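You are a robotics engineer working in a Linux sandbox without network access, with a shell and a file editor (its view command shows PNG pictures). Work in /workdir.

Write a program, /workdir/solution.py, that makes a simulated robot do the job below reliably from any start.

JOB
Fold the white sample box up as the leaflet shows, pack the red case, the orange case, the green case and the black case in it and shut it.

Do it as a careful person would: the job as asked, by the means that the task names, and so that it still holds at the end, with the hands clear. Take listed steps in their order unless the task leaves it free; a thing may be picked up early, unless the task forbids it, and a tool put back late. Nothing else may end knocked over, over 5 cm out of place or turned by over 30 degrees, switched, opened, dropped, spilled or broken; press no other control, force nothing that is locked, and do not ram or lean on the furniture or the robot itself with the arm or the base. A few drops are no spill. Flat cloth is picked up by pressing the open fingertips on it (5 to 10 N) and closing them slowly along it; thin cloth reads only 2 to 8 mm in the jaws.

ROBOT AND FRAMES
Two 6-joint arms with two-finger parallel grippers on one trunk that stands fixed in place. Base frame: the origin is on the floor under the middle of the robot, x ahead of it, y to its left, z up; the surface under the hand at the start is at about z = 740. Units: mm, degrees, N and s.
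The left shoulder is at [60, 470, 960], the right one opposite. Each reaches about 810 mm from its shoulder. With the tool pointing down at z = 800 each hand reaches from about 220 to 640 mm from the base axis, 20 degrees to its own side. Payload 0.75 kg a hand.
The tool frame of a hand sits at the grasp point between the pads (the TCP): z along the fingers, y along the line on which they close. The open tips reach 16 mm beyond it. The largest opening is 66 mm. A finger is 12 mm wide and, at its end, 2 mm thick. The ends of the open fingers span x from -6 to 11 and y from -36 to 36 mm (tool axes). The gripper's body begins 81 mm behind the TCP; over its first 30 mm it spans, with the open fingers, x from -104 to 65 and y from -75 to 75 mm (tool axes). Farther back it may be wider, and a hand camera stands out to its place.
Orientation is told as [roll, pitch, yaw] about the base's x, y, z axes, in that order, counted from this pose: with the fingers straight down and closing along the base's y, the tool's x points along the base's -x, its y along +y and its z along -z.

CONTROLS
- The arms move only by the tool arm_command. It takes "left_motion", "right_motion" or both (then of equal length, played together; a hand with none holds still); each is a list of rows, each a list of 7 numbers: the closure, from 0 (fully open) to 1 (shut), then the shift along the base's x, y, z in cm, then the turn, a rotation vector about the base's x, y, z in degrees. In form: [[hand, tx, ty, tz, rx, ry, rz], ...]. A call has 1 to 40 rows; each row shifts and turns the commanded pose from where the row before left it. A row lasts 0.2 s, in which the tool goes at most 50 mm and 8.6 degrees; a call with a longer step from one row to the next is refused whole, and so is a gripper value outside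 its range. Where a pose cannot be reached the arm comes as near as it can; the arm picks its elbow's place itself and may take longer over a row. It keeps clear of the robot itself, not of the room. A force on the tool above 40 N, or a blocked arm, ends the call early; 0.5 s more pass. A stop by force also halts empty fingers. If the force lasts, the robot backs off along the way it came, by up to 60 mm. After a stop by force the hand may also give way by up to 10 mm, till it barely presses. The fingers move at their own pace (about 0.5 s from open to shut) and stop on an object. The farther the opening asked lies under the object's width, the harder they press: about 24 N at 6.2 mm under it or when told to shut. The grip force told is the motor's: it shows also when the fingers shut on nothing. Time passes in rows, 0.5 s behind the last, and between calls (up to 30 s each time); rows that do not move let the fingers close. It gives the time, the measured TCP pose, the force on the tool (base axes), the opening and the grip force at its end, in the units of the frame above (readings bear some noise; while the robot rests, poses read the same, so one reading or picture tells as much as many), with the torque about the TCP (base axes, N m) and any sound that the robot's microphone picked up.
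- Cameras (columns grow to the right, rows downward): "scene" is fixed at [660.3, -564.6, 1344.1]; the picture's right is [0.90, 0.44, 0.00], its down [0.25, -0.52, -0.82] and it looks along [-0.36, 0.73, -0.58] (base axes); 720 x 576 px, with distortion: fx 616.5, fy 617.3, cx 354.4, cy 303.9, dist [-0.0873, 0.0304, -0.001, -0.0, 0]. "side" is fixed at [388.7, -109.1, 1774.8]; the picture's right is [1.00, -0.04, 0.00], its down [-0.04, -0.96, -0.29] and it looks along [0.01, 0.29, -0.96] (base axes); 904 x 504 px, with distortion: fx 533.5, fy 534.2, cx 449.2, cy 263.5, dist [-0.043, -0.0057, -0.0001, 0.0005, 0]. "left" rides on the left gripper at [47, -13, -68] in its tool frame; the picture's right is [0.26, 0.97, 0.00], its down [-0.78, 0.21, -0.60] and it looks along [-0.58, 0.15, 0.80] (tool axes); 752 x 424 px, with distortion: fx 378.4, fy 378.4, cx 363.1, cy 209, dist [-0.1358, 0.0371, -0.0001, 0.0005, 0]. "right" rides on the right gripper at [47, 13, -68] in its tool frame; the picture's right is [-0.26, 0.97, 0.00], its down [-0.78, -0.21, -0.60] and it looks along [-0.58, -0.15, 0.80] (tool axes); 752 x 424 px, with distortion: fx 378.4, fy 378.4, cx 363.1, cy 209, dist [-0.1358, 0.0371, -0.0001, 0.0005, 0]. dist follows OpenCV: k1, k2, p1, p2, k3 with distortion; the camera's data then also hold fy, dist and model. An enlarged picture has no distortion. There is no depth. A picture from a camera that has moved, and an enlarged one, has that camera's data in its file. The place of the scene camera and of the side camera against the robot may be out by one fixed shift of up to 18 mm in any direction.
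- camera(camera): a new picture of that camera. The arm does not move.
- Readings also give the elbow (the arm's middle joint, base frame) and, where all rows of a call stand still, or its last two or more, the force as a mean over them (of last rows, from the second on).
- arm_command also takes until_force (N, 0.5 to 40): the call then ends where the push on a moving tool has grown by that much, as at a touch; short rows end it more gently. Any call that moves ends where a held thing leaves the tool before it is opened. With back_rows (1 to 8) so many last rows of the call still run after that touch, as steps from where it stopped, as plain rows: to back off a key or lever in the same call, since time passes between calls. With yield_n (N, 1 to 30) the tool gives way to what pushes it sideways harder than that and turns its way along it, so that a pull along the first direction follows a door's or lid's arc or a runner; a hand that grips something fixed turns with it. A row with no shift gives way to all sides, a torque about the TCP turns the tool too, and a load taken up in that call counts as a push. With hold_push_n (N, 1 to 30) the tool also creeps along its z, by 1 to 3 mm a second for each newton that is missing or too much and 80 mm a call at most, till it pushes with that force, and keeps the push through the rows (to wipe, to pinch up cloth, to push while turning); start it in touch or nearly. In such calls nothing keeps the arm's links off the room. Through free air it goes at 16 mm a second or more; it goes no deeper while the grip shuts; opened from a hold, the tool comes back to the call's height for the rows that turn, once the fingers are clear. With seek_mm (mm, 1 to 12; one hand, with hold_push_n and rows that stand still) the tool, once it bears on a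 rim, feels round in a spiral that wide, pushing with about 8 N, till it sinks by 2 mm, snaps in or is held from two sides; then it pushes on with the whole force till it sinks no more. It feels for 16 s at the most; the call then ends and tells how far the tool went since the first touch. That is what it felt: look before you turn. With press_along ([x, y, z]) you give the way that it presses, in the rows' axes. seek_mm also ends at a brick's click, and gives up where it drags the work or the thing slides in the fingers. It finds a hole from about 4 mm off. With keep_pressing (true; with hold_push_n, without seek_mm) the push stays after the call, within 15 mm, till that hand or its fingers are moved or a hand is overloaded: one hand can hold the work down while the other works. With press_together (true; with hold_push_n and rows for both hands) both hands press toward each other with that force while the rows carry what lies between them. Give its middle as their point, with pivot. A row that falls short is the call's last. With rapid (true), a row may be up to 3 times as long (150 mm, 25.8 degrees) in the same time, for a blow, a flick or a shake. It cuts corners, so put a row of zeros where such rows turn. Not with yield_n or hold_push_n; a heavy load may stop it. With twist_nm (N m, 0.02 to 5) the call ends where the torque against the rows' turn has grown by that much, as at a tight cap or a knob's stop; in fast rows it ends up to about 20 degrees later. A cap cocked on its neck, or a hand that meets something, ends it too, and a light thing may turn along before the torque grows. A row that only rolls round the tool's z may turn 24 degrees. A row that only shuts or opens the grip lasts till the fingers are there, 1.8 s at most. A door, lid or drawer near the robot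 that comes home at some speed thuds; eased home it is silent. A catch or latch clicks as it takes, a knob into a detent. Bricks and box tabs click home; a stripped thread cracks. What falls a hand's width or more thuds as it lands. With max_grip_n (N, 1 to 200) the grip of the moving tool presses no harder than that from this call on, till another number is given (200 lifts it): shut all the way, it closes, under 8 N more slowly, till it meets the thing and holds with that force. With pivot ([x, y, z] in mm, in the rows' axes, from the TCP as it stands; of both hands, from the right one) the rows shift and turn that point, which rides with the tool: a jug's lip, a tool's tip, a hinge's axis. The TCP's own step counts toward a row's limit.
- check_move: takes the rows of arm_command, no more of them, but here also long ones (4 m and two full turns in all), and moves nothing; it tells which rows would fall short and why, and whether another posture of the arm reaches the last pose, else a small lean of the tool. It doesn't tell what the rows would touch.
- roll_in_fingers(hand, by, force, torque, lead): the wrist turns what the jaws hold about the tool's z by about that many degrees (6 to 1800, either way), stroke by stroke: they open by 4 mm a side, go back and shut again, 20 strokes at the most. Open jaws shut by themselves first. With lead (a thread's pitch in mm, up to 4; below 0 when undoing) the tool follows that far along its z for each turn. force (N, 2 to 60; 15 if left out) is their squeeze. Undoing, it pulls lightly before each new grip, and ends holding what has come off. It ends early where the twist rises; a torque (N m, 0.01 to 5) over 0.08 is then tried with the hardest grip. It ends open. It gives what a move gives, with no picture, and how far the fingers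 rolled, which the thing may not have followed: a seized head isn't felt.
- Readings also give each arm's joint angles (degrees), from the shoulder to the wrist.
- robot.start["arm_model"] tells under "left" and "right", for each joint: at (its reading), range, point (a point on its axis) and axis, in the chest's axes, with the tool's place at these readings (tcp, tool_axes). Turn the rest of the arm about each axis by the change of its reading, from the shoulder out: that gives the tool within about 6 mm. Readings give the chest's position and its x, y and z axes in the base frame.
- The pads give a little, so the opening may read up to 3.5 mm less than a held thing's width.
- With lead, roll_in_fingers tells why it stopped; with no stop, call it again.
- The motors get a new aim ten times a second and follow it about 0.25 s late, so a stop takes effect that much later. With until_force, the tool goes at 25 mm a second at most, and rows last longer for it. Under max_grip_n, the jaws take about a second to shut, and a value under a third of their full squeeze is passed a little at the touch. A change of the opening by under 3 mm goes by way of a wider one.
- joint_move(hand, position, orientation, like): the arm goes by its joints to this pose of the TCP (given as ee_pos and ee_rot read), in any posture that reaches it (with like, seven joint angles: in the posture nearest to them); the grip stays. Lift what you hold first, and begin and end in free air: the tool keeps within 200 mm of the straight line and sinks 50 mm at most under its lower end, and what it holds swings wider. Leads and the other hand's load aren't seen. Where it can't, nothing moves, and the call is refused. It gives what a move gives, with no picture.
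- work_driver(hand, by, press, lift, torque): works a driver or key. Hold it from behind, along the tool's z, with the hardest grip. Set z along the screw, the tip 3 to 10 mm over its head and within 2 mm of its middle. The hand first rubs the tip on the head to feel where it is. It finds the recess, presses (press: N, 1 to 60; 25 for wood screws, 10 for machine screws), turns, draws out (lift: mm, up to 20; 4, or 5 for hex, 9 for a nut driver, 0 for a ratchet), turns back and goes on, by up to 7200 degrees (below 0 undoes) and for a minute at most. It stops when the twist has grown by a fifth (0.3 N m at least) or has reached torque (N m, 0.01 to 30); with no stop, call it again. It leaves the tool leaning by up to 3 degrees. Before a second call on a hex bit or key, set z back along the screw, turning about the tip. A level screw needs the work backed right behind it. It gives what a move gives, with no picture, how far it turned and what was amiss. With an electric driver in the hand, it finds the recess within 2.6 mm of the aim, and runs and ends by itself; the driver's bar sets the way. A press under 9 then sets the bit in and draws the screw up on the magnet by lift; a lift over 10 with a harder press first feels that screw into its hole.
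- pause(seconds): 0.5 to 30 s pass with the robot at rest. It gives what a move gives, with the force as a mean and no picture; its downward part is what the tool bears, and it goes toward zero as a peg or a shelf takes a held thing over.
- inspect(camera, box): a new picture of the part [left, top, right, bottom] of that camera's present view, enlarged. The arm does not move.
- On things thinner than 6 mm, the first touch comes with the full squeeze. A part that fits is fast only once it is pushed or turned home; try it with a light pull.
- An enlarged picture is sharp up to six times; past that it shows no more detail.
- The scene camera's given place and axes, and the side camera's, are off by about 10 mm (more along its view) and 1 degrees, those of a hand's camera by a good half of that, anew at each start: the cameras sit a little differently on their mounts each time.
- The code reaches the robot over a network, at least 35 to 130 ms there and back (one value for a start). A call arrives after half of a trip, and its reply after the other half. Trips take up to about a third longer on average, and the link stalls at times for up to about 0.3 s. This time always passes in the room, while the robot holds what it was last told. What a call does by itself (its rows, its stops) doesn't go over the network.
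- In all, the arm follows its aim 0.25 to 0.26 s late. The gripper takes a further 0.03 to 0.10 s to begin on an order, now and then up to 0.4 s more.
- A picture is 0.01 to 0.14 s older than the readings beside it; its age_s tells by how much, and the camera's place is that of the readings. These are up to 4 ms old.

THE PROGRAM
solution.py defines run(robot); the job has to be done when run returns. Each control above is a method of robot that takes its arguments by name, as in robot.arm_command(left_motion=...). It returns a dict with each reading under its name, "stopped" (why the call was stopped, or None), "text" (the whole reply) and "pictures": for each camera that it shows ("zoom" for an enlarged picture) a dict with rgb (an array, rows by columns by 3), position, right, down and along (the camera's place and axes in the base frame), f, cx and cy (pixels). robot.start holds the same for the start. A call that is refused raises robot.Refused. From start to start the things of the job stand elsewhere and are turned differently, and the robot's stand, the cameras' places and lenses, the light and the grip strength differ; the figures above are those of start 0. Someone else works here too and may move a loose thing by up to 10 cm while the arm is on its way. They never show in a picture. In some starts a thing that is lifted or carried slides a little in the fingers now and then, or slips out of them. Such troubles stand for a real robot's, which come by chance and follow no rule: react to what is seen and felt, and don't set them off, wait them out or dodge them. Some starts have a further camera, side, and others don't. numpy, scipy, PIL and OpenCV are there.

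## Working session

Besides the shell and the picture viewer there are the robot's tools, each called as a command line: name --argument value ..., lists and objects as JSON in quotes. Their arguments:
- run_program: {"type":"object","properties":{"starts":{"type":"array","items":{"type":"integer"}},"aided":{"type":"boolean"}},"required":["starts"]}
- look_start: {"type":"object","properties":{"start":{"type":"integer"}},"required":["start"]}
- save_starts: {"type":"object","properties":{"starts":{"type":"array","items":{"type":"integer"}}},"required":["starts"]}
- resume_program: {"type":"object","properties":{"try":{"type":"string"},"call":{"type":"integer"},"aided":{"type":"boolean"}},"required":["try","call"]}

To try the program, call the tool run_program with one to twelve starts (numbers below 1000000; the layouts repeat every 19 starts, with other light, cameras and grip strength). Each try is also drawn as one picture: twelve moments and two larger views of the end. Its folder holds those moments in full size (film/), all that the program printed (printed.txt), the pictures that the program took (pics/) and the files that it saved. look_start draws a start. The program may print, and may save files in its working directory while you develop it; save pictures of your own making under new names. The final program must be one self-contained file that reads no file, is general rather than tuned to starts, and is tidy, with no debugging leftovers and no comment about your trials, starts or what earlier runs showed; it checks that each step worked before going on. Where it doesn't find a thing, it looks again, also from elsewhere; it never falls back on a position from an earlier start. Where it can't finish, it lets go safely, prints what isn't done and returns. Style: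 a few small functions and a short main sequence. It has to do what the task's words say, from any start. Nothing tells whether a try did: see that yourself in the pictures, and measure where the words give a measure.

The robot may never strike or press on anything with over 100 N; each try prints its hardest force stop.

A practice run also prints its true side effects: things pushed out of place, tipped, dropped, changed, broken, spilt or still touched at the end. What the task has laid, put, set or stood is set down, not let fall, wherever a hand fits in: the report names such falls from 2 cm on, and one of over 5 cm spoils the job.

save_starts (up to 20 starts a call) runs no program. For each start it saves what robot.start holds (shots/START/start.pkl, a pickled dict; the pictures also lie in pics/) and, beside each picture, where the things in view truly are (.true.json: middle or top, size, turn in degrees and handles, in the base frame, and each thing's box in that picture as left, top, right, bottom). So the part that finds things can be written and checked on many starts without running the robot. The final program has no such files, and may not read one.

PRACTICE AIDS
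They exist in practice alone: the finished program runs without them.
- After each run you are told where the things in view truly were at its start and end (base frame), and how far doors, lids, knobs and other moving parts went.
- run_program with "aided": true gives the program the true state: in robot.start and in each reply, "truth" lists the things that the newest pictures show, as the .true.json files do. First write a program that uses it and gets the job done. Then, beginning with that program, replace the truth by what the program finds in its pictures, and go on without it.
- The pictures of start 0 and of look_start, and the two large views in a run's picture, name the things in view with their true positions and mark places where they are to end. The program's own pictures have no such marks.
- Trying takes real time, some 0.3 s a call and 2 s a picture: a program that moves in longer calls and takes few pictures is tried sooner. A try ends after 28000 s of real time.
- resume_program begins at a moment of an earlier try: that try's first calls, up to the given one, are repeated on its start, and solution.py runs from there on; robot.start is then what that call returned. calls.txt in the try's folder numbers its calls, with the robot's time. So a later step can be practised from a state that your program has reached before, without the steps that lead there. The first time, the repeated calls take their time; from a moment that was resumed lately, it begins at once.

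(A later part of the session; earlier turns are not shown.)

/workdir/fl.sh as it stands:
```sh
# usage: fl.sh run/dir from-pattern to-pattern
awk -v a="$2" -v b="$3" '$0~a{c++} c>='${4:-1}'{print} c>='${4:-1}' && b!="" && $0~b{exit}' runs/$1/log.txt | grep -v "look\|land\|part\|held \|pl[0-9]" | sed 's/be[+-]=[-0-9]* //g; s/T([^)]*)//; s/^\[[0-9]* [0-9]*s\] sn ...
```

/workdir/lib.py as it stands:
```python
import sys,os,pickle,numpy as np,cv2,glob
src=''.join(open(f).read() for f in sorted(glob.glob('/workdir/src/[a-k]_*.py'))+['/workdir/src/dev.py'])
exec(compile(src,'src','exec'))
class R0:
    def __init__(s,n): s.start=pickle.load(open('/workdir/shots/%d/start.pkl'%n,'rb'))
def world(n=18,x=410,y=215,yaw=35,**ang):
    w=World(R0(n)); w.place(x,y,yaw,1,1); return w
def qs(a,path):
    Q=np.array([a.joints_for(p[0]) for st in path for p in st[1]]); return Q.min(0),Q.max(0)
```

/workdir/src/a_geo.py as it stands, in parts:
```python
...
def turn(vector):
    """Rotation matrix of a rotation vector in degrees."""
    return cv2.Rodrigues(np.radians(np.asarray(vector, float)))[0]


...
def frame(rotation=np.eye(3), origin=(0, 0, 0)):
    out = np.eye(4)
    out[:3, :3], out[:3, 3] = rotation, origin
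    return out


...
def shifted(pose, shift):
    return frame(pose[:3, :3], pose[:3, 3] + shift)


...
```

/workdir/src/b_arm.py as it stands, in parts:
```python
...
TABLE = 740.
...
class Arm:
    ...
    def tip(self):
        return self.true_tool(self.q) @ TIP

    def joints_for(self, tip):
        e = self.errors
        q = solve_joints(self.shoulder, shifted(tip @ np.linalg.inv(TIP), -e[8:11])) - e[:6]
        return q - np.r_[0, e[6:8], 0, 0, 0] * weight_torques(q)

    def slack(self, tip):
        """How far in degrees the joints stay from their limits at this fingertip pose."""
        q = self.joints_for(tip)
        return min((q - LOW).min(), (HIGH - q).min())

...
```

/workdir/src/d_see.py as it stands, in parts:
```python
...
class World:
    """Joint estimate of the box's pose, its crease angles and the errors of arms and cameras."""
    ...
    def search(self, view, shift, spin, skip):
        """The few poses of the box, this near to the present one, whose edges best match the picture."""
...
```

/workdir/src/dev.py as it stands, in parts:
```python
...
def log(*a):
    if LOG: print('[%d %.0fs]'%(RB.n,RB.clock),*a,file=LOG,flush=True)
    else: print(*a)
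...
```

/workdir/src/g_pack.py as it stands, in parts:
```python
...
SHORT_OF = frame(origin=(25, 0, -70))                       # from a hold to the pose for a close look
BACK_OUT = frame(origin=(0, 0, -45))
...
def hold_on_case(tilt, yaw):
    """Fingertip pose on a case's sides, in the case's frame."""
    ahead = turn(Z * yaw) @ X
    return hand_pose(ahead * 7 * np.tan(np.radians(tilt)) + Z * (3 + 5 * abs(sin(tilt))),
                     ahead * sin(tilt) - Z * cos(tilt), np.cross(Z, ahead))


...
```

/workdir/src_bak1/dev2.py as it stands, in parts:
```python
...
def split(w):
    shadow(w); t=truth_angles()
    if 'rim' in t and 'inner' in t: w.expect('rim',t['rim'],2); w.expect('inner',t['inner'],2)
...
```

```bash
cd /workdir; cat > t27.py <<'E'
from lib import *
w=World(R0(9)); L=w.left
for d in (600,650,680,700,720,740,760):
    case=frame(turn(Z*-38),L.shoulder*[1,1,0]+turn(Z*-38)@[d,0,TABLE]); out=[]
    for t in (20,30,35,40,45,50,55,-30,-40):
        best=max(((min(L.slack(p) for p in (tip,shifted(tip@BACK_OUT,Z*25),shifted(tip@SHORT_OF,Z*25)))),L.joints_for(tip).round().tolist()) for yaw in (0,180) for tip in [case@hold_on_case(t,yaw)])
        out.append('%d:%.0f'%(t,best[0]))
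    print(d,out,L.joints_for(case@hold_on_case(45,0)).round(), L.joints_for(case@hold_on_case(45,180)).round())
print(json.dumps([(j['range'],j['at']) for j in w.robot.start['arm_model']['left']['joints']]) if 0 else w.robot.start['arm_model']['left'])
E
python3 t27.py | cut -c1-900
```

```text
600 ['20:15', '30:14', '35:5', '40:-4', '45:-12', '50:-12', '55:-12', '-30:-12', '-40:-12'] [ -38.   46.   93.  180.    3. -180.] [ -38.   83.   12.    0.  130. -180.]
650 ['20:3', '30:9', '35:11', '40:2', '45:-7', '50:-12', '55:-12', '-30:-12', '-40:-12'] [-38.  53.  77.   0.   5.  -0.] [ -38.   83.   12.    0.  130. -180.]
680 ['20:-13', '30:2', '35:5', '40:7', '45:-3', '50:-12', '55:-12', '-30:-12', '-40:-12'] [-38.  58.  66.  -0.  11.   0.] [ -38.   82.   12.    0.  131. -180.]
700 ['20:-13', '30:-6', '35:-1', '40:2', '45:0', '50:-12', '55:-12', '-30:-12', '-40:-12'] [-38.  62.  57.  -0.  16.  -0.] [-38.  82.  12.  -0. 131. 180.]
720 ['20:-13', '30:-14', '35:-11', '40:-4', '45:-1', '50:-6', '55:-12', '-30:-14', '-40:-12'] [-38.  67.  46.   0.  22.  -0.] [ -38.   82.   12.    0.  131. -180.]
740 ['20:-13', '30:-14', '35:-15', '40:-15', '45:-10', '50:-6', '55:-12', '-30:-14', '-40:-16'] [-38.  76.  29.   0.  30.  -0.] [ -38.   82.   12.   -0.  131. -180.]
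760 ['20:-13', '30:-14', '35:-15', '40:-15', '45:-16', '50:-18', '55:-13', '-30:-14', '-40:-16'] [-38.  84.  12.   0.  39.  -0.] [ -38.   82.   12.    0.  131. -180.]
{'at': [13.7, -7.29, 0.0, 107.98, -0.11, 80.0, 13.61], 'range': [[-175.0, 175.0], [-104.0, 70.0], [0.0, 0.0], [2.0, 178.0], [-175.0, 175.0], [-105.0, 126.0], [-175.0, 175.0]], 'point': [[60.0, 470.0, -48.1], [60.0, 470.0, 0.0], [60.0, 470.0, 0.0], [80.4, 465.0, 305.1], [271.4, 418.5, 268.0], [366.8, 395.2, 249.5], [365.6, 395.7, 144.8]], 'axis': [[0.0, 0.0, -1.0], [0.2368, 0.9716, 0.0], [0.0, 0.0, 0.0], [0.2368, 0.9716, 0.0], [-0.9547, 0.2327, 0.1855], [0.2371, 0.9715, 0.0018], [0.0113, -0.0046, 0.9999]], 'slides': [False, False, False, False, False, False, False], 'tcp': [364.6, 396.2, 49.8], 'tool_axes': [[-0.9999, 0.0011, 0.0105], [0.0011, 1.0, 0.0046], [-0.0105, 0.0046, -0.9999]]}
```

```bash
cd /workdir; c() { sed 's/(the readings.*//; s/the force on the tool passed its limit at 40 N/40N/' | grep -v "^FAIL\|^\[[0-9]* [0-9]*s\] FAIL" | sed 's/^\[[0-9]* [0-9]*s\] *//' | cut -c1-150; }; echo 59; sh fl.sh 071_start59 "station" "END" 2 | c | grep -v "^pin\|^bring" | head -22; echo 71; sh fl.sh 071_start71 "station" "END" 2 | c | grep -v "^pin\|^bring" | head -22
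```

```text
59
station [360. 140.] 45.0
calibrated 5 [ 0.1 -0.2 -0.1 -1.5 -0.9 0.1 0. 0. 0.2 0.1 -1.2 -0.5 -4.1 0.1 -0.2 -0.5 -0.4]
raise 2.5 -1 30 [ 0. 28.]
strip [3.3 3.4 4.1 5.8 6.1] table 20 25 s+=79 s-=82 fe+=84 fe-=84 F=45 rim=31 in=1
pz tip [-17.4 -39.1 186.2] err [ 1.2 -0.9 -1.2] f [-11. 14. -5.] w 65.7 0.0 | s+=79 s-=82 fe+=84 fe-=84 F=45 rim=31 in=1
roll 2.5 -1 30 [39.2 76.8]
pr tip [-44.2 -64.4 3.5] err [-6.2 1.6 -6. ] f [-4. -0. 12.] w 8.5 24.1 | s+=88 s-=88 fe+=90 fe-=90 F=90 rim=70 in=110
ps tip [-40.8 -64.8 21.7] err [-2.8 1.2 5.2] f [-6. -2. 25.] w 8.4 19.6 | s+=88 s-=88 fe+=90 fe-=90 F=90 rim=65 in=115
ps tip [-42.5 -65. 19.5] err [-4.5 1. 3. ] f [-3. 1. 24.] w 8.4 22.7 | s+=88 s-=88 fe+=90 fe-=90 F=90 rim=62 in=118
ps tip [-42.3 -65.3 20.8] err [-4.3 0.7 4.3] f [-7. -7. 23.] w 8.0 19.8 | s+=88 s-=88 fe+=90 fe-=90 F=91 rim=60 in=119
CHEAT ['inner', 'rim'] s+=80 s-=82 fe+=83 fe-=84 F=52 rim=38 in=69
strip [3. 3.2 3.4 3.9 4.4] table 20 25 s+=80 s-=82 fe+=83 fe-=84 F=52 rim=38 in=69
pz tip [-17.2 -35.5 185.4] err [ 1.2 2.5 -2. ] f [-12. 12. -3.] w 66.0 0.2 | s+=80 s-=82 fe+=83 fe-=84 F=52 rim=38 in=69
roll 2.5 -1 30 [ 50.2 159.6]
pr tip [-39.1 -63.2 14.1] err [-1.1 2.8 4.6] f [-6. -1. 16.] w 39.0 29.7 | s+=92 s-=92 fe+=102 fe-=102 F=68 rim=15 in=108
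CHEAT ['inner', 'rim'] s+=80 s-=83 fe+=84 fe-=84 F=52 rim=22 in=70
strip [3.3 3.4 3.8 4.7 5.2] table 20 25 s+=80 s-=83 fe+=84 fe-=84 F=52 rim=22 in=70
pz tip [-16.8 -38.3 186.6] err [ 1.5 -0.3 -0.7] f [-11. 12. -3.] w 66.1 0.0 | s+=80 s-=83 fe+=84 fe-=84 F=52 rim=22 in=70
roll 2.5 -1 30 [ 48.6 144.7]
CHEAT ['front ear-'] s+=80 s-=83 fe+=84 fe-=84 F=51 rim=22 in=70
pr tip [-43.4 -65.5 3.2] err [-5.4 0.5 -6.3] f [-2. 4. 11.] w 8.4 33.6 | s+=88 s-=88 fe+=90 fe-=90 F=91 rim=58 in=122
ps tip [-42.1 -65.8 18.4] err [-4.1 0.2 1.9] f [-4. -1. 23.] w 8.1 19.7 | s+=88 s-=88 fe+=90 fe-=90 F=91 rim=59 in=120
71
station [380. 160.] 25.000000000000004
calibrated 5 [-0. -0.4 0.4 0.6 0.4 -0.3 0. -0.1 0.3 0.2 -1.2 -0.7 1.4 10.7 0.1 -0.3 -0.3]
raise 2.5 -1 30 [ 0. 25.3]
CHEAT ['side-'] s+=84 s-=58 fe+=84 fe-=82 F=48 rim=29
strip [ 4.7 4.7 4.9 7.5 27.5] table 21 25 s+=84 s-=58 fe+=84 fe-=82 F=48 rim=29
pz tip [-25.3 -38.4 189.7] err [ 0.8 2.1 -1.2] f [-11. 14. -4.] w 65.8 0.1 | s+=84 s-=58 fe+=84 fe-=82 F=48 rim=29
roll 0.9981432716573053 -1 30 [51.7 77.4]
!! stopped in row 31 (right hand): 40N 
strip [4.6 4.8 5.5 8. 8.6] table 21 25 s+=79 s-=74 fe+=84 fe-=82 F=54 rim=36 in=1
pz tip [-26.7 -41.8 194.6] err [-0.4 -1.2 3.7] f [-0. 2. -8.] w 65.7 0.0 | s+=79 s-=74 fe+=84 fe-=82 F=54 rim=36 in=1
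roll 0.444268109521742 -1 30 [55. 90.2]
pr tip [-42. -62.5 3.7] err [-4. 3.5 -5.8] f [ 5. 20. 7.] w 8.2 33.0 | s+=88 s-=88 fe+=90 fe-=90 F=90 rim=69 in=111
ps tip [-42.7 -62.6 22.3] err [-4.7 3.4 5.8] f [-6. -7. 22.] w 8.4 22.6 | s+=88 s-=88 fe+=90 fe-=90 F=90 rim=64 in=116
ps tip [-44.5 -62.9 17.9] err [-6.5 3.1 1.4] f [-2. 5. 22.] w 8.3 20.3 | s+=88 s-=88 fe+=90 fe-=90 F=90 rim=62 in=118
ps tip [-44.3 -63.7 14.6] err [-6.3 2.3 -1.9] f [-6. -7. 20.] w 8.5 14.7 | s+=88 s-=88 fe+=90 fe-=90 F=90 rim=61 in=118
CHEAT ['side-'] s+=86 s-=74 fe+=84 fe-=82 F=54 rim=34 in=66
strip [4.1 4.2 4.5 4.9 4.9] table 21 25 s+=86 s-=74 fe+=84 fe-=82 F=54 rim=34 in=66
pz tip [-25.7 -40. 190.1] err [ 0.1 0.3 -0.8] f [-11. 14. -4.] w 65.6 0.0 | s+=86 s-=74 fe+=84 fe-=82 F=54 rim=34 in=66
roll 1.1159579697925643 -1 30 [ 53.4 154.9]
CHEAT ['inner', 'rim'] s+=86 s-=74 fe+=84 fe-=82 F=54 rim=34 in=66
!! stopped in row 36 (right hand): 40N 
CHEAT ['side-'] s+=85 s-=74 fe+=84 fe-=82 F=54 rim=34 in=67
```

```bash
cd /workdir; cat > st3.py <<'E'
import re,sys,glob
for d in sorted(sum((glob.glob('runs/%s_start*'%a) for a in sys.argv[1:]),[])):
    out=[]; w=''
    for l in open(d+'/log.txt'):
        g=lambda k:(re.search(r' %s=(-?\d+)'%k,l) or [0,'?'])[1]
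        m=re.search(r'\] (raise|roll|press) ',l)
        if m: out.append('|'+m[1][:2])
        m=re.search(r'\] p[rsp] tip \[(.*?)\].* w (\S+) (\S+)',l)
        if m: w='z%.0f,w%.0f,s%.0f'%(float(m[1].split()[2]),float(m[2]),float(m[3]))
        m=re.search(r'snap (p[rsp])',l)
        if m: out.append('%s(%s)'%(g('rim'),w) if m[1]=='pr' else g('rim'))
        if 'snap pz' in l: out.append('>%s/%s/%s'%(g('F'),g('rim'),g('in')))
        if 'heard' in l: out.append('CLICK')
        if out and 'FAIL ' in l: out.append('X')
        if 'LOCKED' in l: break
    print(d[5:],' '.join(out)[:250])
E
python3 st3.py 070 071
```

```text
070_start40 |ra >46/32/? |ro 39() 55() 77() 98() 97() 96() 71() 71() CLICK 81() >89/81/98
070_start42 |ra >48/30/1 |ro 37() 58() 83() 98() 98() 98() 96() 96() 95() >52/56/37 |ro 58() 56() 73() 72() 84() 90() 71() 71() CLICK 81() >89/81/98
070_start45 |ra >46/34/1 |ro 39() 59() 76() 98() 97() 97() 96() 96() 95() >52/56/35 |ro 57() 56() 69() 79() 92() 93() 71() 71() 78() >89/80/99
070_start48 |ra >48/32/? |ro 37() 61() 95() 98() 98() 96() 78() 70() 78() >89/80/99
070_start49 |ra >47/30/2 |ro 36() 55() 73() 99() 99() 98() 98() 98() 97() >52/57/34 |ro 59() 54() 72() 82() 93() 94() 88() 87() 87() >52/54/42 |ro 55() 52() 65() 74() 87() 87() 71() 71() 78() >89/79/100
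070_start51 |ra >50/32/1 |ro 38() 60() 85() 98() 98() 98() 97() 96() 95() >52/56/36 |ro 60() 58() 70() 70() 82() 82() 71() 71() 71() >90/76/103
070_start52 |ra >49/30/? |ro 35() 59() 87() 98() 98() 97() 95() 90() 90() >52/56/41 |ro 57() 56() 69() 78() 90() 86() 71() 71() 71() >52/54/62 |ro 53() 53() 53() 52() 52() 52() 48() 54() 59() >53/55/61 |ro 53() 53() 53() 53() 53() 53() 49() 55() 59() >53/52/62
070_start56 |ra >50/29/? |ro 35() 57() 92() 98() 98() 98() 95() 95() 94() >52/56/38 |ro 58() 56() 68() 77() 92() 90() 71() 71() 72() >52/54/63 |ro 54() 54() 54() 54() 54() 54() 59() 62() 65() >52/55/62 |ro 54() 54() 54() 54() 54() 54() X >52/54/61
071_start58 
071_start59 |ra >45/31/1 |ro 70(z4,w8,s24) 65 62 60 >52/38/69 |ro 15(z14,w39,s30) >52/22/70 |ro 58(z3,w8,s34) 59 60 60 >52/30/72 |ro 58(z3,w8,s27) 59 60 60 >52/30/72 |ro 58(z3,w8,s32) 59 60 60 >52/31/72 |ro 26(z2,w30,s31) >52/30/72 |ro 58(z2,w8,s28) 60 60 59 >51
071_start61 |ra >47/28/1 |ro 73(z6,w8,s24) CLICK 80 >89/80/99
071_start64 |ra >47/31/? |ro 91(z9,w21,s27) >52/53/61 |ro 71(z3,w8,s24) 74 76 76 >90/78/101 |pr CLICK 83 >89/84/95
071_start66 |ra >45/27/3 |ro 96(z7,w25,s25) >51/55/33 |ro 74(z4,w17,s18) >52/54/63 |ro 72(z4,w8,s28) CLICK 81 >89/80/99
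071_start67 |ra >50/27/1 |ro 72(z6,w8,s21) CLICK 80 >89/80/99
071_start68 |ra >48/31/? |ro 72(z3,w8,s33) CLICK 81 >89/80/99
071_start69 |ra >47/29/2 |ro 72(z4,w9,s17) 75 77 X >90/77/102 |pr CLICK 81 >89/82/97
071_start70 |ra >50/28/1 |ro 91(z10,w21,s26) >52/54/44 |ro 71(z4,w9,s34) CLICK 80 >89/80/99
071_start71 |ra >48/29/? |ro X >54/36/1 |ro 69(z4,w8,s33) 64 62 61 >54/34/66 |ro X >54/34/67 |ro X >54/34/68 |ro X >54/34/67 |ro X >54/33/66 |ro X >54/33/68 |ro X >54/32/66 |ro X >54/33/66 |ro X >54/34/66 |ro X >54/28/66 |ro X >54/23/70 |ro X >54/29/67 |ro X >54
071_start72 |ra >47/31/? |ro 78(z8,w18,s22) >89/78/100 |pr CLICK 86 >89/88/92
071_start75 |ra >48/29/1 |ro 71(z3,w8,s25) CLICK 80 >89/80/99
```

```bash
cd /workdir; c() { sed 's/(the readings.*//; s/the force on the tool passed its limit at 40 N/40N/; s/^\[[0-9]* [0-9]*s\] *//; s/  */ /g' | grep -v "^FAIL\|^land\|^held\|^part\|^look s[ci]" | cut -c1-150; }; echo 71; sed -n '/fold rim/,/\] raise/p' runs/071_start71/log.txt | c | tail -12; grep -B12 -A3 -m1 "13 -1" runs/071_start71/log.txt | tail -5| cut -c1-150;  echo 58; cat runs/071_start58/log.txt | c | grep -v "^look" | sed -n '1,8p;30,52p'
```

```text
71
station [380. 160.] 25.000000000000004
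bring [ 22.9 -71.1 0. 0. 0. 53.1]
look left 0.85 E(380 162 y24) | T(380 165 742 y24 t0) s+=87 s-=58 fe+=82 fe-=81 be+=84 be-=67
look right 0.84 E(379 166 y24) | T(380 165 742 y24 t0) s-=58 fe+=82 fe-=81 be-=67 rim=25
look right 0.65 E(381 166 y24) | T(380 165 742 y24 t0) s+=87 s-=58 fe+=82 fe-=81 be-=67 rim=25
look right 0.70 E(379 165 y24) | T(380 165 742 y24 t0) s-=58 fe-=81 be+=84 be-=67 rim=25
look right 0.78 E(379 166 y24) | T(380 165 742 y24 t0) s+=87 s-=58 fe+=82 fe-=81 be-=67 rim=25
look right 0.63 E(379 165 y24) | T(380 165 742 y24 t0) s+=87 s-=58 fe+=82 fe-=81 be+=84 be-=67 rim=25
calibrated 5 [-0. -0.4 0.4 0.6 0.4 -0.3 0. -0.1 0.3 0.2 -1.2 -0.7 1.4 10.7 0.1 -0.3 -0.3]
pin 4.0 -1 15 [ 0. 25.3]
pin tip [ 15.7 -20.4 4.7] err [-0.3 -0.1 0.6] f [11. -8. 17.] w 8.6 0.1
raise 2.5 -1 30 [ 0. 25.3]
[122 238s] look left 0.85 E(363 223 y-26)  | T(366 225 742 y-26 t0) s-=13
[122 238s] fold side- 13 -1
[126 246s]   land [ -0.5 -15.3   1.2] in 18.9 [ 2. -5. 21.]
[127 247s]   held inside 12.9 w 55.2 sq 0
[128 255s]   part 70 [  1.  -10.8   2.4] w 43.5/48.2 sq 8
58
calibrated 5 [-0.1 1.1 -0.8 3.3 0. 1.4 -0.1 0.2 -0.1 -0.2 2.2 -3.4 4.8 -3.3 -0.2 0.5 0.5]
station [380. 210.] {'red': array([ 365.6, -316.8]), 'orange': array([ 502.1, -344.7]), 'green': array([ 577.7, -248.6]), 'black': array([ 310.8, -385
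bring [-21.7 127.6 0. 0. 0. 0. ]
fold side- 0 -1
fold side- 1 -1
fold side- 1 -1
fold side- 1 -1
fold side- 1 -1
fold side- 57 -1
fold side+ 0 1
fold side+ -0 1
fold side+ 12 1
fold side+ 29 1
fold side+ 61 1
ear front ear+ (np.float64(-4.010152495975987), 126)
!! stopped in row 12 (left hand): 40N 
CHEAT lost ['front ear+', 'side+'] T(417 273 742 y-59 t0) s+=73 s-=85 fe+=43 fe-=-9 be+=-2 be-=-9
bring [-40.2 -67.4 0. 0. 0. 46.7]
bring [-40. -68.9 0. 0. 0. 46.3]
bring [-41.9 -67.3 0. 0. 0. 45.7]
ear front ear+ (np.float64(40.4), 126)
!! stopped in row 3 (left hand): the force on the tool passed its limit at 43 N 
bring [-46.3 -66.3 0. 0. 0. 45.3]
bring [-43.9 -70.5 0. 0. 0. 45.9]
bring [-45.2 -69.1 0. 0. 0. 45.4]
ear front ear+ (np.float64(41.01014157894667), 126)
!! stopped in row 3 (left hand): the force on the tool passed its limit at 42 N 
bring [-49. -68.8 0. 0. 0. 45. ]
bring [-49. -69.1 0. 0. 0. 45. ]
bring [-49. -69.1 0. 0. 0. 45. ]
ear front ear+ (np.float64(40.8204524873757), 126)
```

```bash
cd /workdir; ls; wc -l src/*.py; cat build.sh
```

```text
an.py
build.sh
c2.sh
cal13.pkl
cl.sh
dm.sh
e1.py
exp.py
fl.sh
geo.py
last.sh
lg.py
lib.py
mock.py
mont.py
pics
rect.py
runs
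shots
solution.py
src
src_bak1
src_bak2
src_bak3
src_bak4
src_bak5
src_bak6
src_bak7
src_bak8
src_bak9
st.py
st2.py
st3.py
start0
t1.py
t10.py
t11.py
t12.py
t13.py
t14.py
t15.py
t16.py
t17.py
t18.py
t19.py
t2.py
t20.py
t21.py
t22.py
t23.py
t24.py
t25.py
t26.py
t27.py
t3.py
t4.py
t5.py
t6.py
t7.py
t8.py
t9.py
top.py
v
    80 src/a_geo.py
   288 src/b_arm.py
   115 src/c_box.py
   392 src/d_see.py
   100 src/dev.py
    26 src/dev0.py
   199 src/e_fold.py
   388 src/f_steps.py
   195 src/g_pack.py
   169 src/h_lid.py
    26 src/kin0.py
   111 src/model0.py
  2089 total
cat src/[a-k]_*.py src/dev.py ${1:-exp.py} > solution.py; python3 -c "import ast;ast.parse(open('solution.py').read())"
```

```bash
cd /workdir; cat src/a_geo.py src/b_arm.py
```

```text
import contextlib
import functools
import itertools
import re

import cv2
import numpy as np
from scipy.optimize import linear_sum_assignment

X, Y, Z = np.eye(3)
DOWN = np.diag([-1., 1., -1.])


# ---------------------------------------------------------------- geometry
def turn(vector):
    """Rotation matrix of a rotation vector in degrees."""
    return cv2.Rodrigues(np.radians(np.asarray(vector, float)))[0]


def turn_of(rotation):
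    """Rotation vector in degrees of a rotation matrix."""
    return np.degrees(cv2.Rodrigues(np.ascontiguousarray(rotation))[0].ravel())


def frame(rotation=np.eye(3), origin=(0, 0, 0)):
    out = np.eye(4)
    out[:3, :3], out[:3, 3] = rotation, origin
    return out


def apply(pose, points):
    return np.asarray(points, float) @ pose[:3, :3].T + pose[:3, 3]


def about(point, vector):
    """Rigid turn by a rotation vector about a point."""
    rotation = turn(vector)
    return frame(rotation, point - rotation @ point)


def shifted(pose, shift):
    return frame(pose[:3, :3], pose[:3, 3] + shift)


def gap(a, b):
    """Shift and turn that lead from pose a to pose b."""
    return np.r_[b[:3, 3] - a[:3, 3], turn_of(b[:3, :3] @ a[:3, :3].T)]


def advance(pose, step):
    return frame(turn(step[3:]) @ pose[:3, :3], pose[:3, 3] + step[:3])


def unit(v):
    return v / (np.linalg.norm(v, axis=-1, keepdims=True) + 1e-12)


def wrap(angle):
    return (angle + 180) % 360 - 180


def sin(angle):
    return np.sin(np.radians(angle))


def cos(angle):
    return np.cos(np.radians(angle))


def heading(v):
    return np.degrees(np.arctan2(v[1], v[0]))


def hand_pose(point, along, across):
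    """Hand at a point, its fingers pointing along one direction and closing along another."""
    z = unit(np.asarray(along, float))
    y = unit(across - z * (z @ across))
    return frame(np.array([np.cross(y, z), y, z]).T, point)


# ---------------------------------------------------------------- arms
UPPER, FORE, HAND, KINK = 305.94, 300., 200., 11.31
OPEN = 66.
TABLE = 740.
CLEAR = TABLE + 95                          # fingertips this high pass over every fold of the open box
TIP = frame(origin=(2.7, 0, 16.5))          # middle of the fingertips' edges in the tool frame
LOW = np.array([-170, -95, 22, -168, 8, -168])
HIGH = np.array([170, 66, 170, 168, 121, 168])
SOFTNESS = np.array([.5, .17, .19, 1.5, .7, 1.5])      # degrees per N m
BEAM = np.array([(-200, -600, 870), (200, 600, 912)])  # corners of the trunk's cross-beam
HULL = np.array([point for block in (                   # points on fingers, rail, motor, camera and wrist
    [(-14, 12), (-25, 25), (-60, -40)], [(-25, 20), (-75, 75), (-127, -85)], [(-107, -25), (-32, 32), (-160, -97)],
    [(25, 68), (-35, 35), (-115, -72)], [(-35, 35), (-35, 35), (-240, -127)])
    for point in itertools.product(*(np.linspace(*span, 4) for span in block))])
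ARM_SIGMA = np.r_[.7, 1, 1, 2.5, 2.5, 2.5, .1, .2, 3, 3, 3, 7, 7, 12, .6, .6, .6]


def links(shoulder, q):
    """Joint points, joint axes and tool pose of an arm at joint angles q."""
    waist = turn(Z * q[0])
    fore = waist @ turn(Y * (q[1] + q[2]))
    rolled = fore @ turn(Z * q[3])
    tool = rolled @ turn(Y * q[4]) @ turn(Z * q[5])
    elbow = shoulder + UPPER * waist @ [sin(q[1] + KINK), 0, cos(q[1] + KINK)]
    wrist = elbow + FORE * fore[:, 2]
    points = np.array([shoulder, shoulder, elbow, wrist, wrist, wrist])
    axes = np.array([Z, waist[:, 1], waist[:, 1], fore[:, 2], rolled[:, 1], tool[:, 2]])
    return points, axes, frame(tool, wrist + HAND * tool[:, 2])


def solve_joints(shoulder, tool):
    """Joint angles for a tool pose; beyond its reach the arm comes out straight."""
    w = tool[:3, 3] - HAND * tool[:3, 2] - shoulder
    d = np.clip(np.linalg.norm(w), 50, UPPER + FORE - .01)
    slope = heading([w[2], np.hypot(w[0], w[1])])
    upper = slope - np.degrees(np.arccos((UPPER ** 2 + d * d - FORE ** 2) / (2 * UPPER * d)))
    fore = slope + np.degrees(np.arccos((FORE ** 2 + d * d - UPPER ** 2) / (2 * FORE * d)))
    m = (turn(Z * heading(w)) @ turn(Y * fore)).T @ tool[:3, :3]
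    return np.array([heading(w), upper - KINK, fore - upper + KINK, heading(m[:, 2]),
                     np.degrees(np.arccos(np.clip(m[2, 2], -1, 1))), heading([-m[2, 0], m[2, 1]])])


def weight_torques(q):
    """Rough torque of the arm's own weight about each joint."""
    points, axes, tool = links(np.zeros(3), q)
    masses = np.array([points[2], points[3], apply(tool, [-15, 0, -110])])
    carried = np.array([[0, 0, 0], [.9, .5, .8], [0, .5, .8], [0, 0, .8], [0, 0, .8], [0, 0, .8]])
    lever = carried @ masses - carried.sum(1)[:, None] * points
    return np.einsum('ij,ij->i', axes, np.cross(lever, -Z)) / 100


def giving(shoulder, q, force):
    """How far each joint gives way when the fingertips push with this force."""
    points, axes, tool = links(shoulder, q)
    return SOFTNESS * (np.cross(axes, apply(tool, TIP[:3, 3]) - points) @ force) / 1000


def beam_gap(tip):
    """How far the hand stays from the trunk's beam at this fingertip pose."""
    hull = apply(tip, HULL)
    return np.linalg.norm(hull - np.clip(hull, *BEAM), axis=1).min()


class Failed(Exception):
    """A step of the job did not work."""


class Arm:
    """One arm: its calibrated fingertip pose, and moves that allow for sag and friction."""

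    def __init__(self, robot, side, errors):
        self.robot, self.side, self.errors = robot, side, errors
        self.sign = 1 if side == 'left' else -1
        self.shoulder = np.array([60., 470. * self.sign, 960.])
        self.servo = np.array([[0, 0, .25, 0], [0, .2, .4, .1], [0, .15, .3, .08],
                               [0, .9, .35, 0], [0, .25, .35, 0], [0, .8, .35, 0]])
        self.servo_cov = np.array([np.diag([.3, g, .15, h]) ** 2 for g, h in
                                   [(0, 0), (.07, .03), (.1, .04), (.4, .1), (.3, .1), (.8, .1)]])
        self.read(robot.start)
        self.mount = np.linalg.inv(self.reading) @ camera_pose(robot.start['pictures'][side])
        self.way, self.grip, self.partner, self.clicks, self.clear = np.zeros(6), OPEN, None, 0, CLEAR
        self.resync()

    def read(self, reply):
        roll, pitch, yaw = reply[self.side + '_ee_rot']
        rotation = turn(Z * yaw) @ turn(Y * pitch) @ turn(X * roll) @ DOWN
        self.reading = frame(rotation, reply[self.side + '_ee_pos'])
        self.q = solve_joints(self.shoulder, self.reading)
        self.joints, self.width = list(reply[self.side + '_joint angles']), reply[self.side + '_gripper_width']
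        self.squeeze = reply[self.side + '_gripper_force']
        self.force = np.array(reply[self.side + '_contact_force'])

    def listen(self, reply):
        self.clicks += len(re.findall('heard:.*click', reply['text']))

    def wait(self, seconds):
        self.listen(self.robot.pause(seconds=seconds))

    def resync(self):
        """Take the arm's aim to be the one that would hold it where it is."""
        self.way, self.goal, self.push, self.adrift = np.zeros(6), self.q, np.zeros(3), True
        self.aim = links(self.shoulder, self.q - self.lag(self.q, self.way))[2]

    def reset_aim(self):
        """A stop leaves the aim only roughly known; in free air, set it anew."""
        m = self.aim[:3, :3] @ DOWN
        angles = [heading(m[2, :0:-1]), -np.degrees(np.arcsin(m[2, 0])), heading(m[:, 0])]
        with contextlib.suppress(self.robot.Refused):
            self.read(self.robot.joint_move(hand=self.side, position=self.aim[:3, 3].tolist(),
                                            orientation=list(map(float, angles)), like=self.joints))
            self.adrift = False

    def true_tool(self, q, errors=None):
        e = self.errors if errors is None else errors
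        bent = q + e[:6] + np.r_[0, e[6:8], 0, 0, 0] * weight_torques(q)
        return shifted(links(self.shoulder, bent)[2], e[8:11])

    def true_mount(self, errors=None):
        e = self.errors if errors is None else errors
        return self.mount @ frame(turn(e[14:17]), e[11:14])

    @property
    def tip(self):
        return self.true_tool(self.q) @ TIP

    def joints_for(self, tip):
        e = self.errors
        q = solve_joints(self.shoulder, shifted(tip @ np.linalg.inv(TIP), -e[8:11])) - e[:6]
        return q - np.r_[0, e[6:8], 0, 0, 0] * weight_torques(q)

    def slack(self, tip):
        """How far in degrees the joints stay from their limits at this fingertip pose."""
        q = self.joints_for(tip)
        return min((q - LOW).min(), (HIGH - q).min())

    def ease(self, tips):
        """How well these fingertip poses keep off the joints' limits, full stretch, the trunk and the table.
        Below zero they do not."""
        def margins(tip):
            stretch = np.linalg.norm(apply(tip, -Z * (HAND + TIP[2, 3])) - self.shoulder)
            return self.slack(tip), (598 - stretch) / 4, beam_gap(tip) / 3 - 5, (apply(tip, HULL)[:, 2].min() - TABLE - 8) / 2

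        leaps = abs(np.diff([self.joints_for(tip) for tip in tips], axis=0)).max(initial=0)
        return min(np.min([margins(tip) for tip in tips]), 180 - leaps)

    def viewing(self, pose, point, distance):
        """The pose, shifted so that the hand's camera sees a point from this far, just beyond the fingertips."""
        camera = pose @ np.linalg.inv(TIP) @ self.true_mount()
        pose = shifted(pose, point - camera[:3, 3] - distance * unit(camera[:3, 2] - .25 * camera[:3, 1]))
        return shifted(pose, Z * max(self.clear - pose[2, 3], 0))

    def lag_terms(self, q, way):
        load = weight_torques(q)
        return np.c_[np.ones(6), load, -way, -way * abs(load)]

    def lag(self, q, way):
        """How far each joint stays off its aim after moving the given way."""
        return (self.lag_terms(q, way) * self.servo).sum(1)

    def learn(self, moved):
        seen = wrap(self.q - solve_joints(self.shoulder, self.aim)) - self.lag(self.q, self.way)
        for j, h in enumerate(self.lag_terms(self.q, self.way)):
            if moved[j] and abs(seen[j]) < 2.5 and not self.adrift:
                cov = self.servo_cov[j] + np.diag([.08, 0, .03, 0]) ** 2
                gain = cov @ h / (h @ cov @ h + .15 ** 2)
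                self.servo[j] += gain * seen[j]
                self.servo_cov[j] = cov - np.outer(gain, h @ cov)

    def rows_for(self, path, grips, pushes):
        """Command rows that carry the joints along a path, and the point of the path that each row aims at."""
        rows, aims, last = [], [], self.goal.copy()
        for k, (q, grip, push) in enumerate(zip(path, grips, pushes)):
            moving = abs(q - last) > .12
            self.way = np.where(moving, np.sign(q - last), self.way)
            last, give = np.where(moving, q, last), giving(self.shoulder, q, push)
            self.way[1:3] = np.where(abs(give) > .15, np.sign(give), self.way)[1:3]
            rows += self.rows_to(q - self.lag(q, self.way) + give, grip)
            aims += [k] * (len(rows) - len(aims))
        self.goal, self.push = path[-1], pushes[-1]
        return rows, aims

    def rows_to(self, joints, grip):
        aim = links(self.shoulder, joints)[2]
        step, self.aim = gap(self.aim, aim), aim
        self.grip = grip
        count = int(max(np.linalg.norm(step[:3]) / 49, np.linalg.norm(step[3:]) / 8.4)) + 1
        row = np.r_[np.clip(1 - grip / OPEN, 0, 1), step[:3] / 10 / count, step[3:] / count]
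        return [row.tolist()] * count

    def send(self, rows, **options):
        """Play the rows; gives the row at which something left the fingers, if it did."""
        for first in range(0, len(rows), 40):
            reply = self.robot.arm_command(**{self.side + '_motion': rows[first:first + 40]}, **options)
            self.read(reply)
            self.listen(reply)
            stop = reply['stopped']
            if stop:
                for arm in (self, self.partner):
                    arm.read(reply)
                    arm.resync()
                if 'left the tool' not in stop:
                    raise Failed(f'the {self.side} arm was {stop}')
                row = re.search(r'row (\d+)', stop)
                return first + int(row[1]) - 1 if row else min(first + 40, len(rows)) - 1

    def follow(self, tips, grip=None, speed=100., push=(0, 0, 0), free=True, **options):
        """Lead the fingertips through poses along straight lines, at about this many mm a second."""
        widths = np.broadcast_to(self.grip if grip is None else grip, len(tips))
        path, grips, pushes, force = [], [], [], self.push
        pose, width = self.true_tool(self.goal) @ TIP, self.grip if np.ndim(grip) else widths[0]
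        for tip, end_width, end_force in zip(tips, widths, np.broadcast_to(push, (len(tips), 3))):
            step = gap(pose, tip)
            count = int(np.ceil(max(np.linalg.norm(step[:3]), 4 * np.linalg.norm(step[3:]), .1,
                                    np.linalg.norm(end_force - force), abs(end_width - width)) / (speed * .2)))
            for share in np.arange(1, count + 1) / count:
                path.append(self.joints_for(advance(pose, step * share)))
                grips.append(width + (end_width - width) * share)
                pushes.append(force + (end_force - force) * share)
            pose, width, force = tip, end_width, end_force
        self.run(path, grips, pushes, free and not np.any(pushes), **options)

    def run(self, path, grips, pushes, free, **options):
        if (np.array(path) < LOW - 4).any() or (np.array(path) > HIGH + 4).any():
            raise Failed(f'the {self.side} arm cannot reach that far')
        before = self.q
        rows, aims = self.rows_for(path, grips, pushes)
        row = self.send(rows, **options)
        if row is not None:
            rest = max(aims[row], 1) if len(path) > 1 else 0
            self.run(path[rest:], grips[rest:], pushes[rest:], False, **options)
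        elif free:
            recent = path[-1] - ([before] + path)[max(len(path) - 4, 0)]
            self.learn((recent * self.way > .4) & ((self.q - before) * self.way > .3))

    def swing(self, tip, grip=None, clear=None):
        """Go to a pose through free air: up over the box, across with all joints turning evenly, and down."""
        def above(pose):
            return self.joints_for(shifted(pose, Z * max(clear - pose[2, 3], 0) * far))

        here, clear = self.true_tool(self.goal) @ TIP, clear or self.clear
        far = np.linalg.norm(gap(here, tip) * [1, 1, 0, 1, 1, 1]) > 22
        stops, path, grips = [self.goal, above(here), above(tip), self.joints_for(tip)], [], []
        for leg, (start, end) in enumerate(zip(stops, stops[1:])):
            travel = gap(links(self.shoulder, start)[2], links(self.shoulder, end)[2])
            count = np.ceil(max(np.linalg.norm(travel[:3]) / 36, abs(end - start).max() / 10,
                                np.linalg.norm(travel[3:]) / 7.2, .1 * (leg == 1)) - .01)
            for share in np.arange(1, count + 1) / count:
                q = start + (end - start) * share
                pose = self.true_tool(q) @ TIP
                path.append(above(pose) if leg == 1 and pose[2, 3] < clear - 3 else q)
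                grips.append(self.grip if grip is None or leg == 0 else grip)
        self.run(path, grips, np.zeros((len(path), 3)), True)
        if self.adrift:
            self.reset_aim()

    def settle(self, tip, within=1.2, tries=4):
        """Correct what friction left over until the fingertips are at the pose."""
        goal = self.joints_for(tip)
        for _ in range(tries):
            left = gap(self.tip, tip)
            if np.linalg.norm(left[:3]) < within and np.linalg.norm(left[3:]) < 1.5:
                break
            short, aim = goal - self.q, solve_joints(self.shoulder, self.aim)
            moving = abs(short) > [.06, .07, .07, .2, .15, .4]
            way = np.where(moving, np.sign(short), self.way)
            reverse = self.lag(goal, self.way) - self.lag(goal, way)
            self.way, before = way, self.q
            self.send(self.rows_to(aim + short * moving + .8 * reverse, self.grip))
            self.learn((self.q - before) * way > .3)
        self.goal = goal if abs(goal - self.q).max() < .5 else self.q

    def go(self, tip, grip=None, speed=120., within=1.2):
        self.follow([tip], grip, speed)
        self.settle(tip, within)

    def retreat(self):
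        """Open the fingers where they are and rise."""
        for _ in range(3):
            with contextlib.suppress(Failed):
                self.follow([shifted(self.tip, Z * 2)], min(self.width + 16, OPEN), free=False, max_grip_n=200)
                return self.follow([shifted(self.tip, Z * max(CLEAR - self.tip[2, 3], 5))], free=False)

    def park(self):
        pose = hand_pose((320, 420 * self.sign, 950), -Z, Y)
        if np.linalg.norm(gap(self.tip, pose)) > 30:
            self.swing(pose, OPEN)
```

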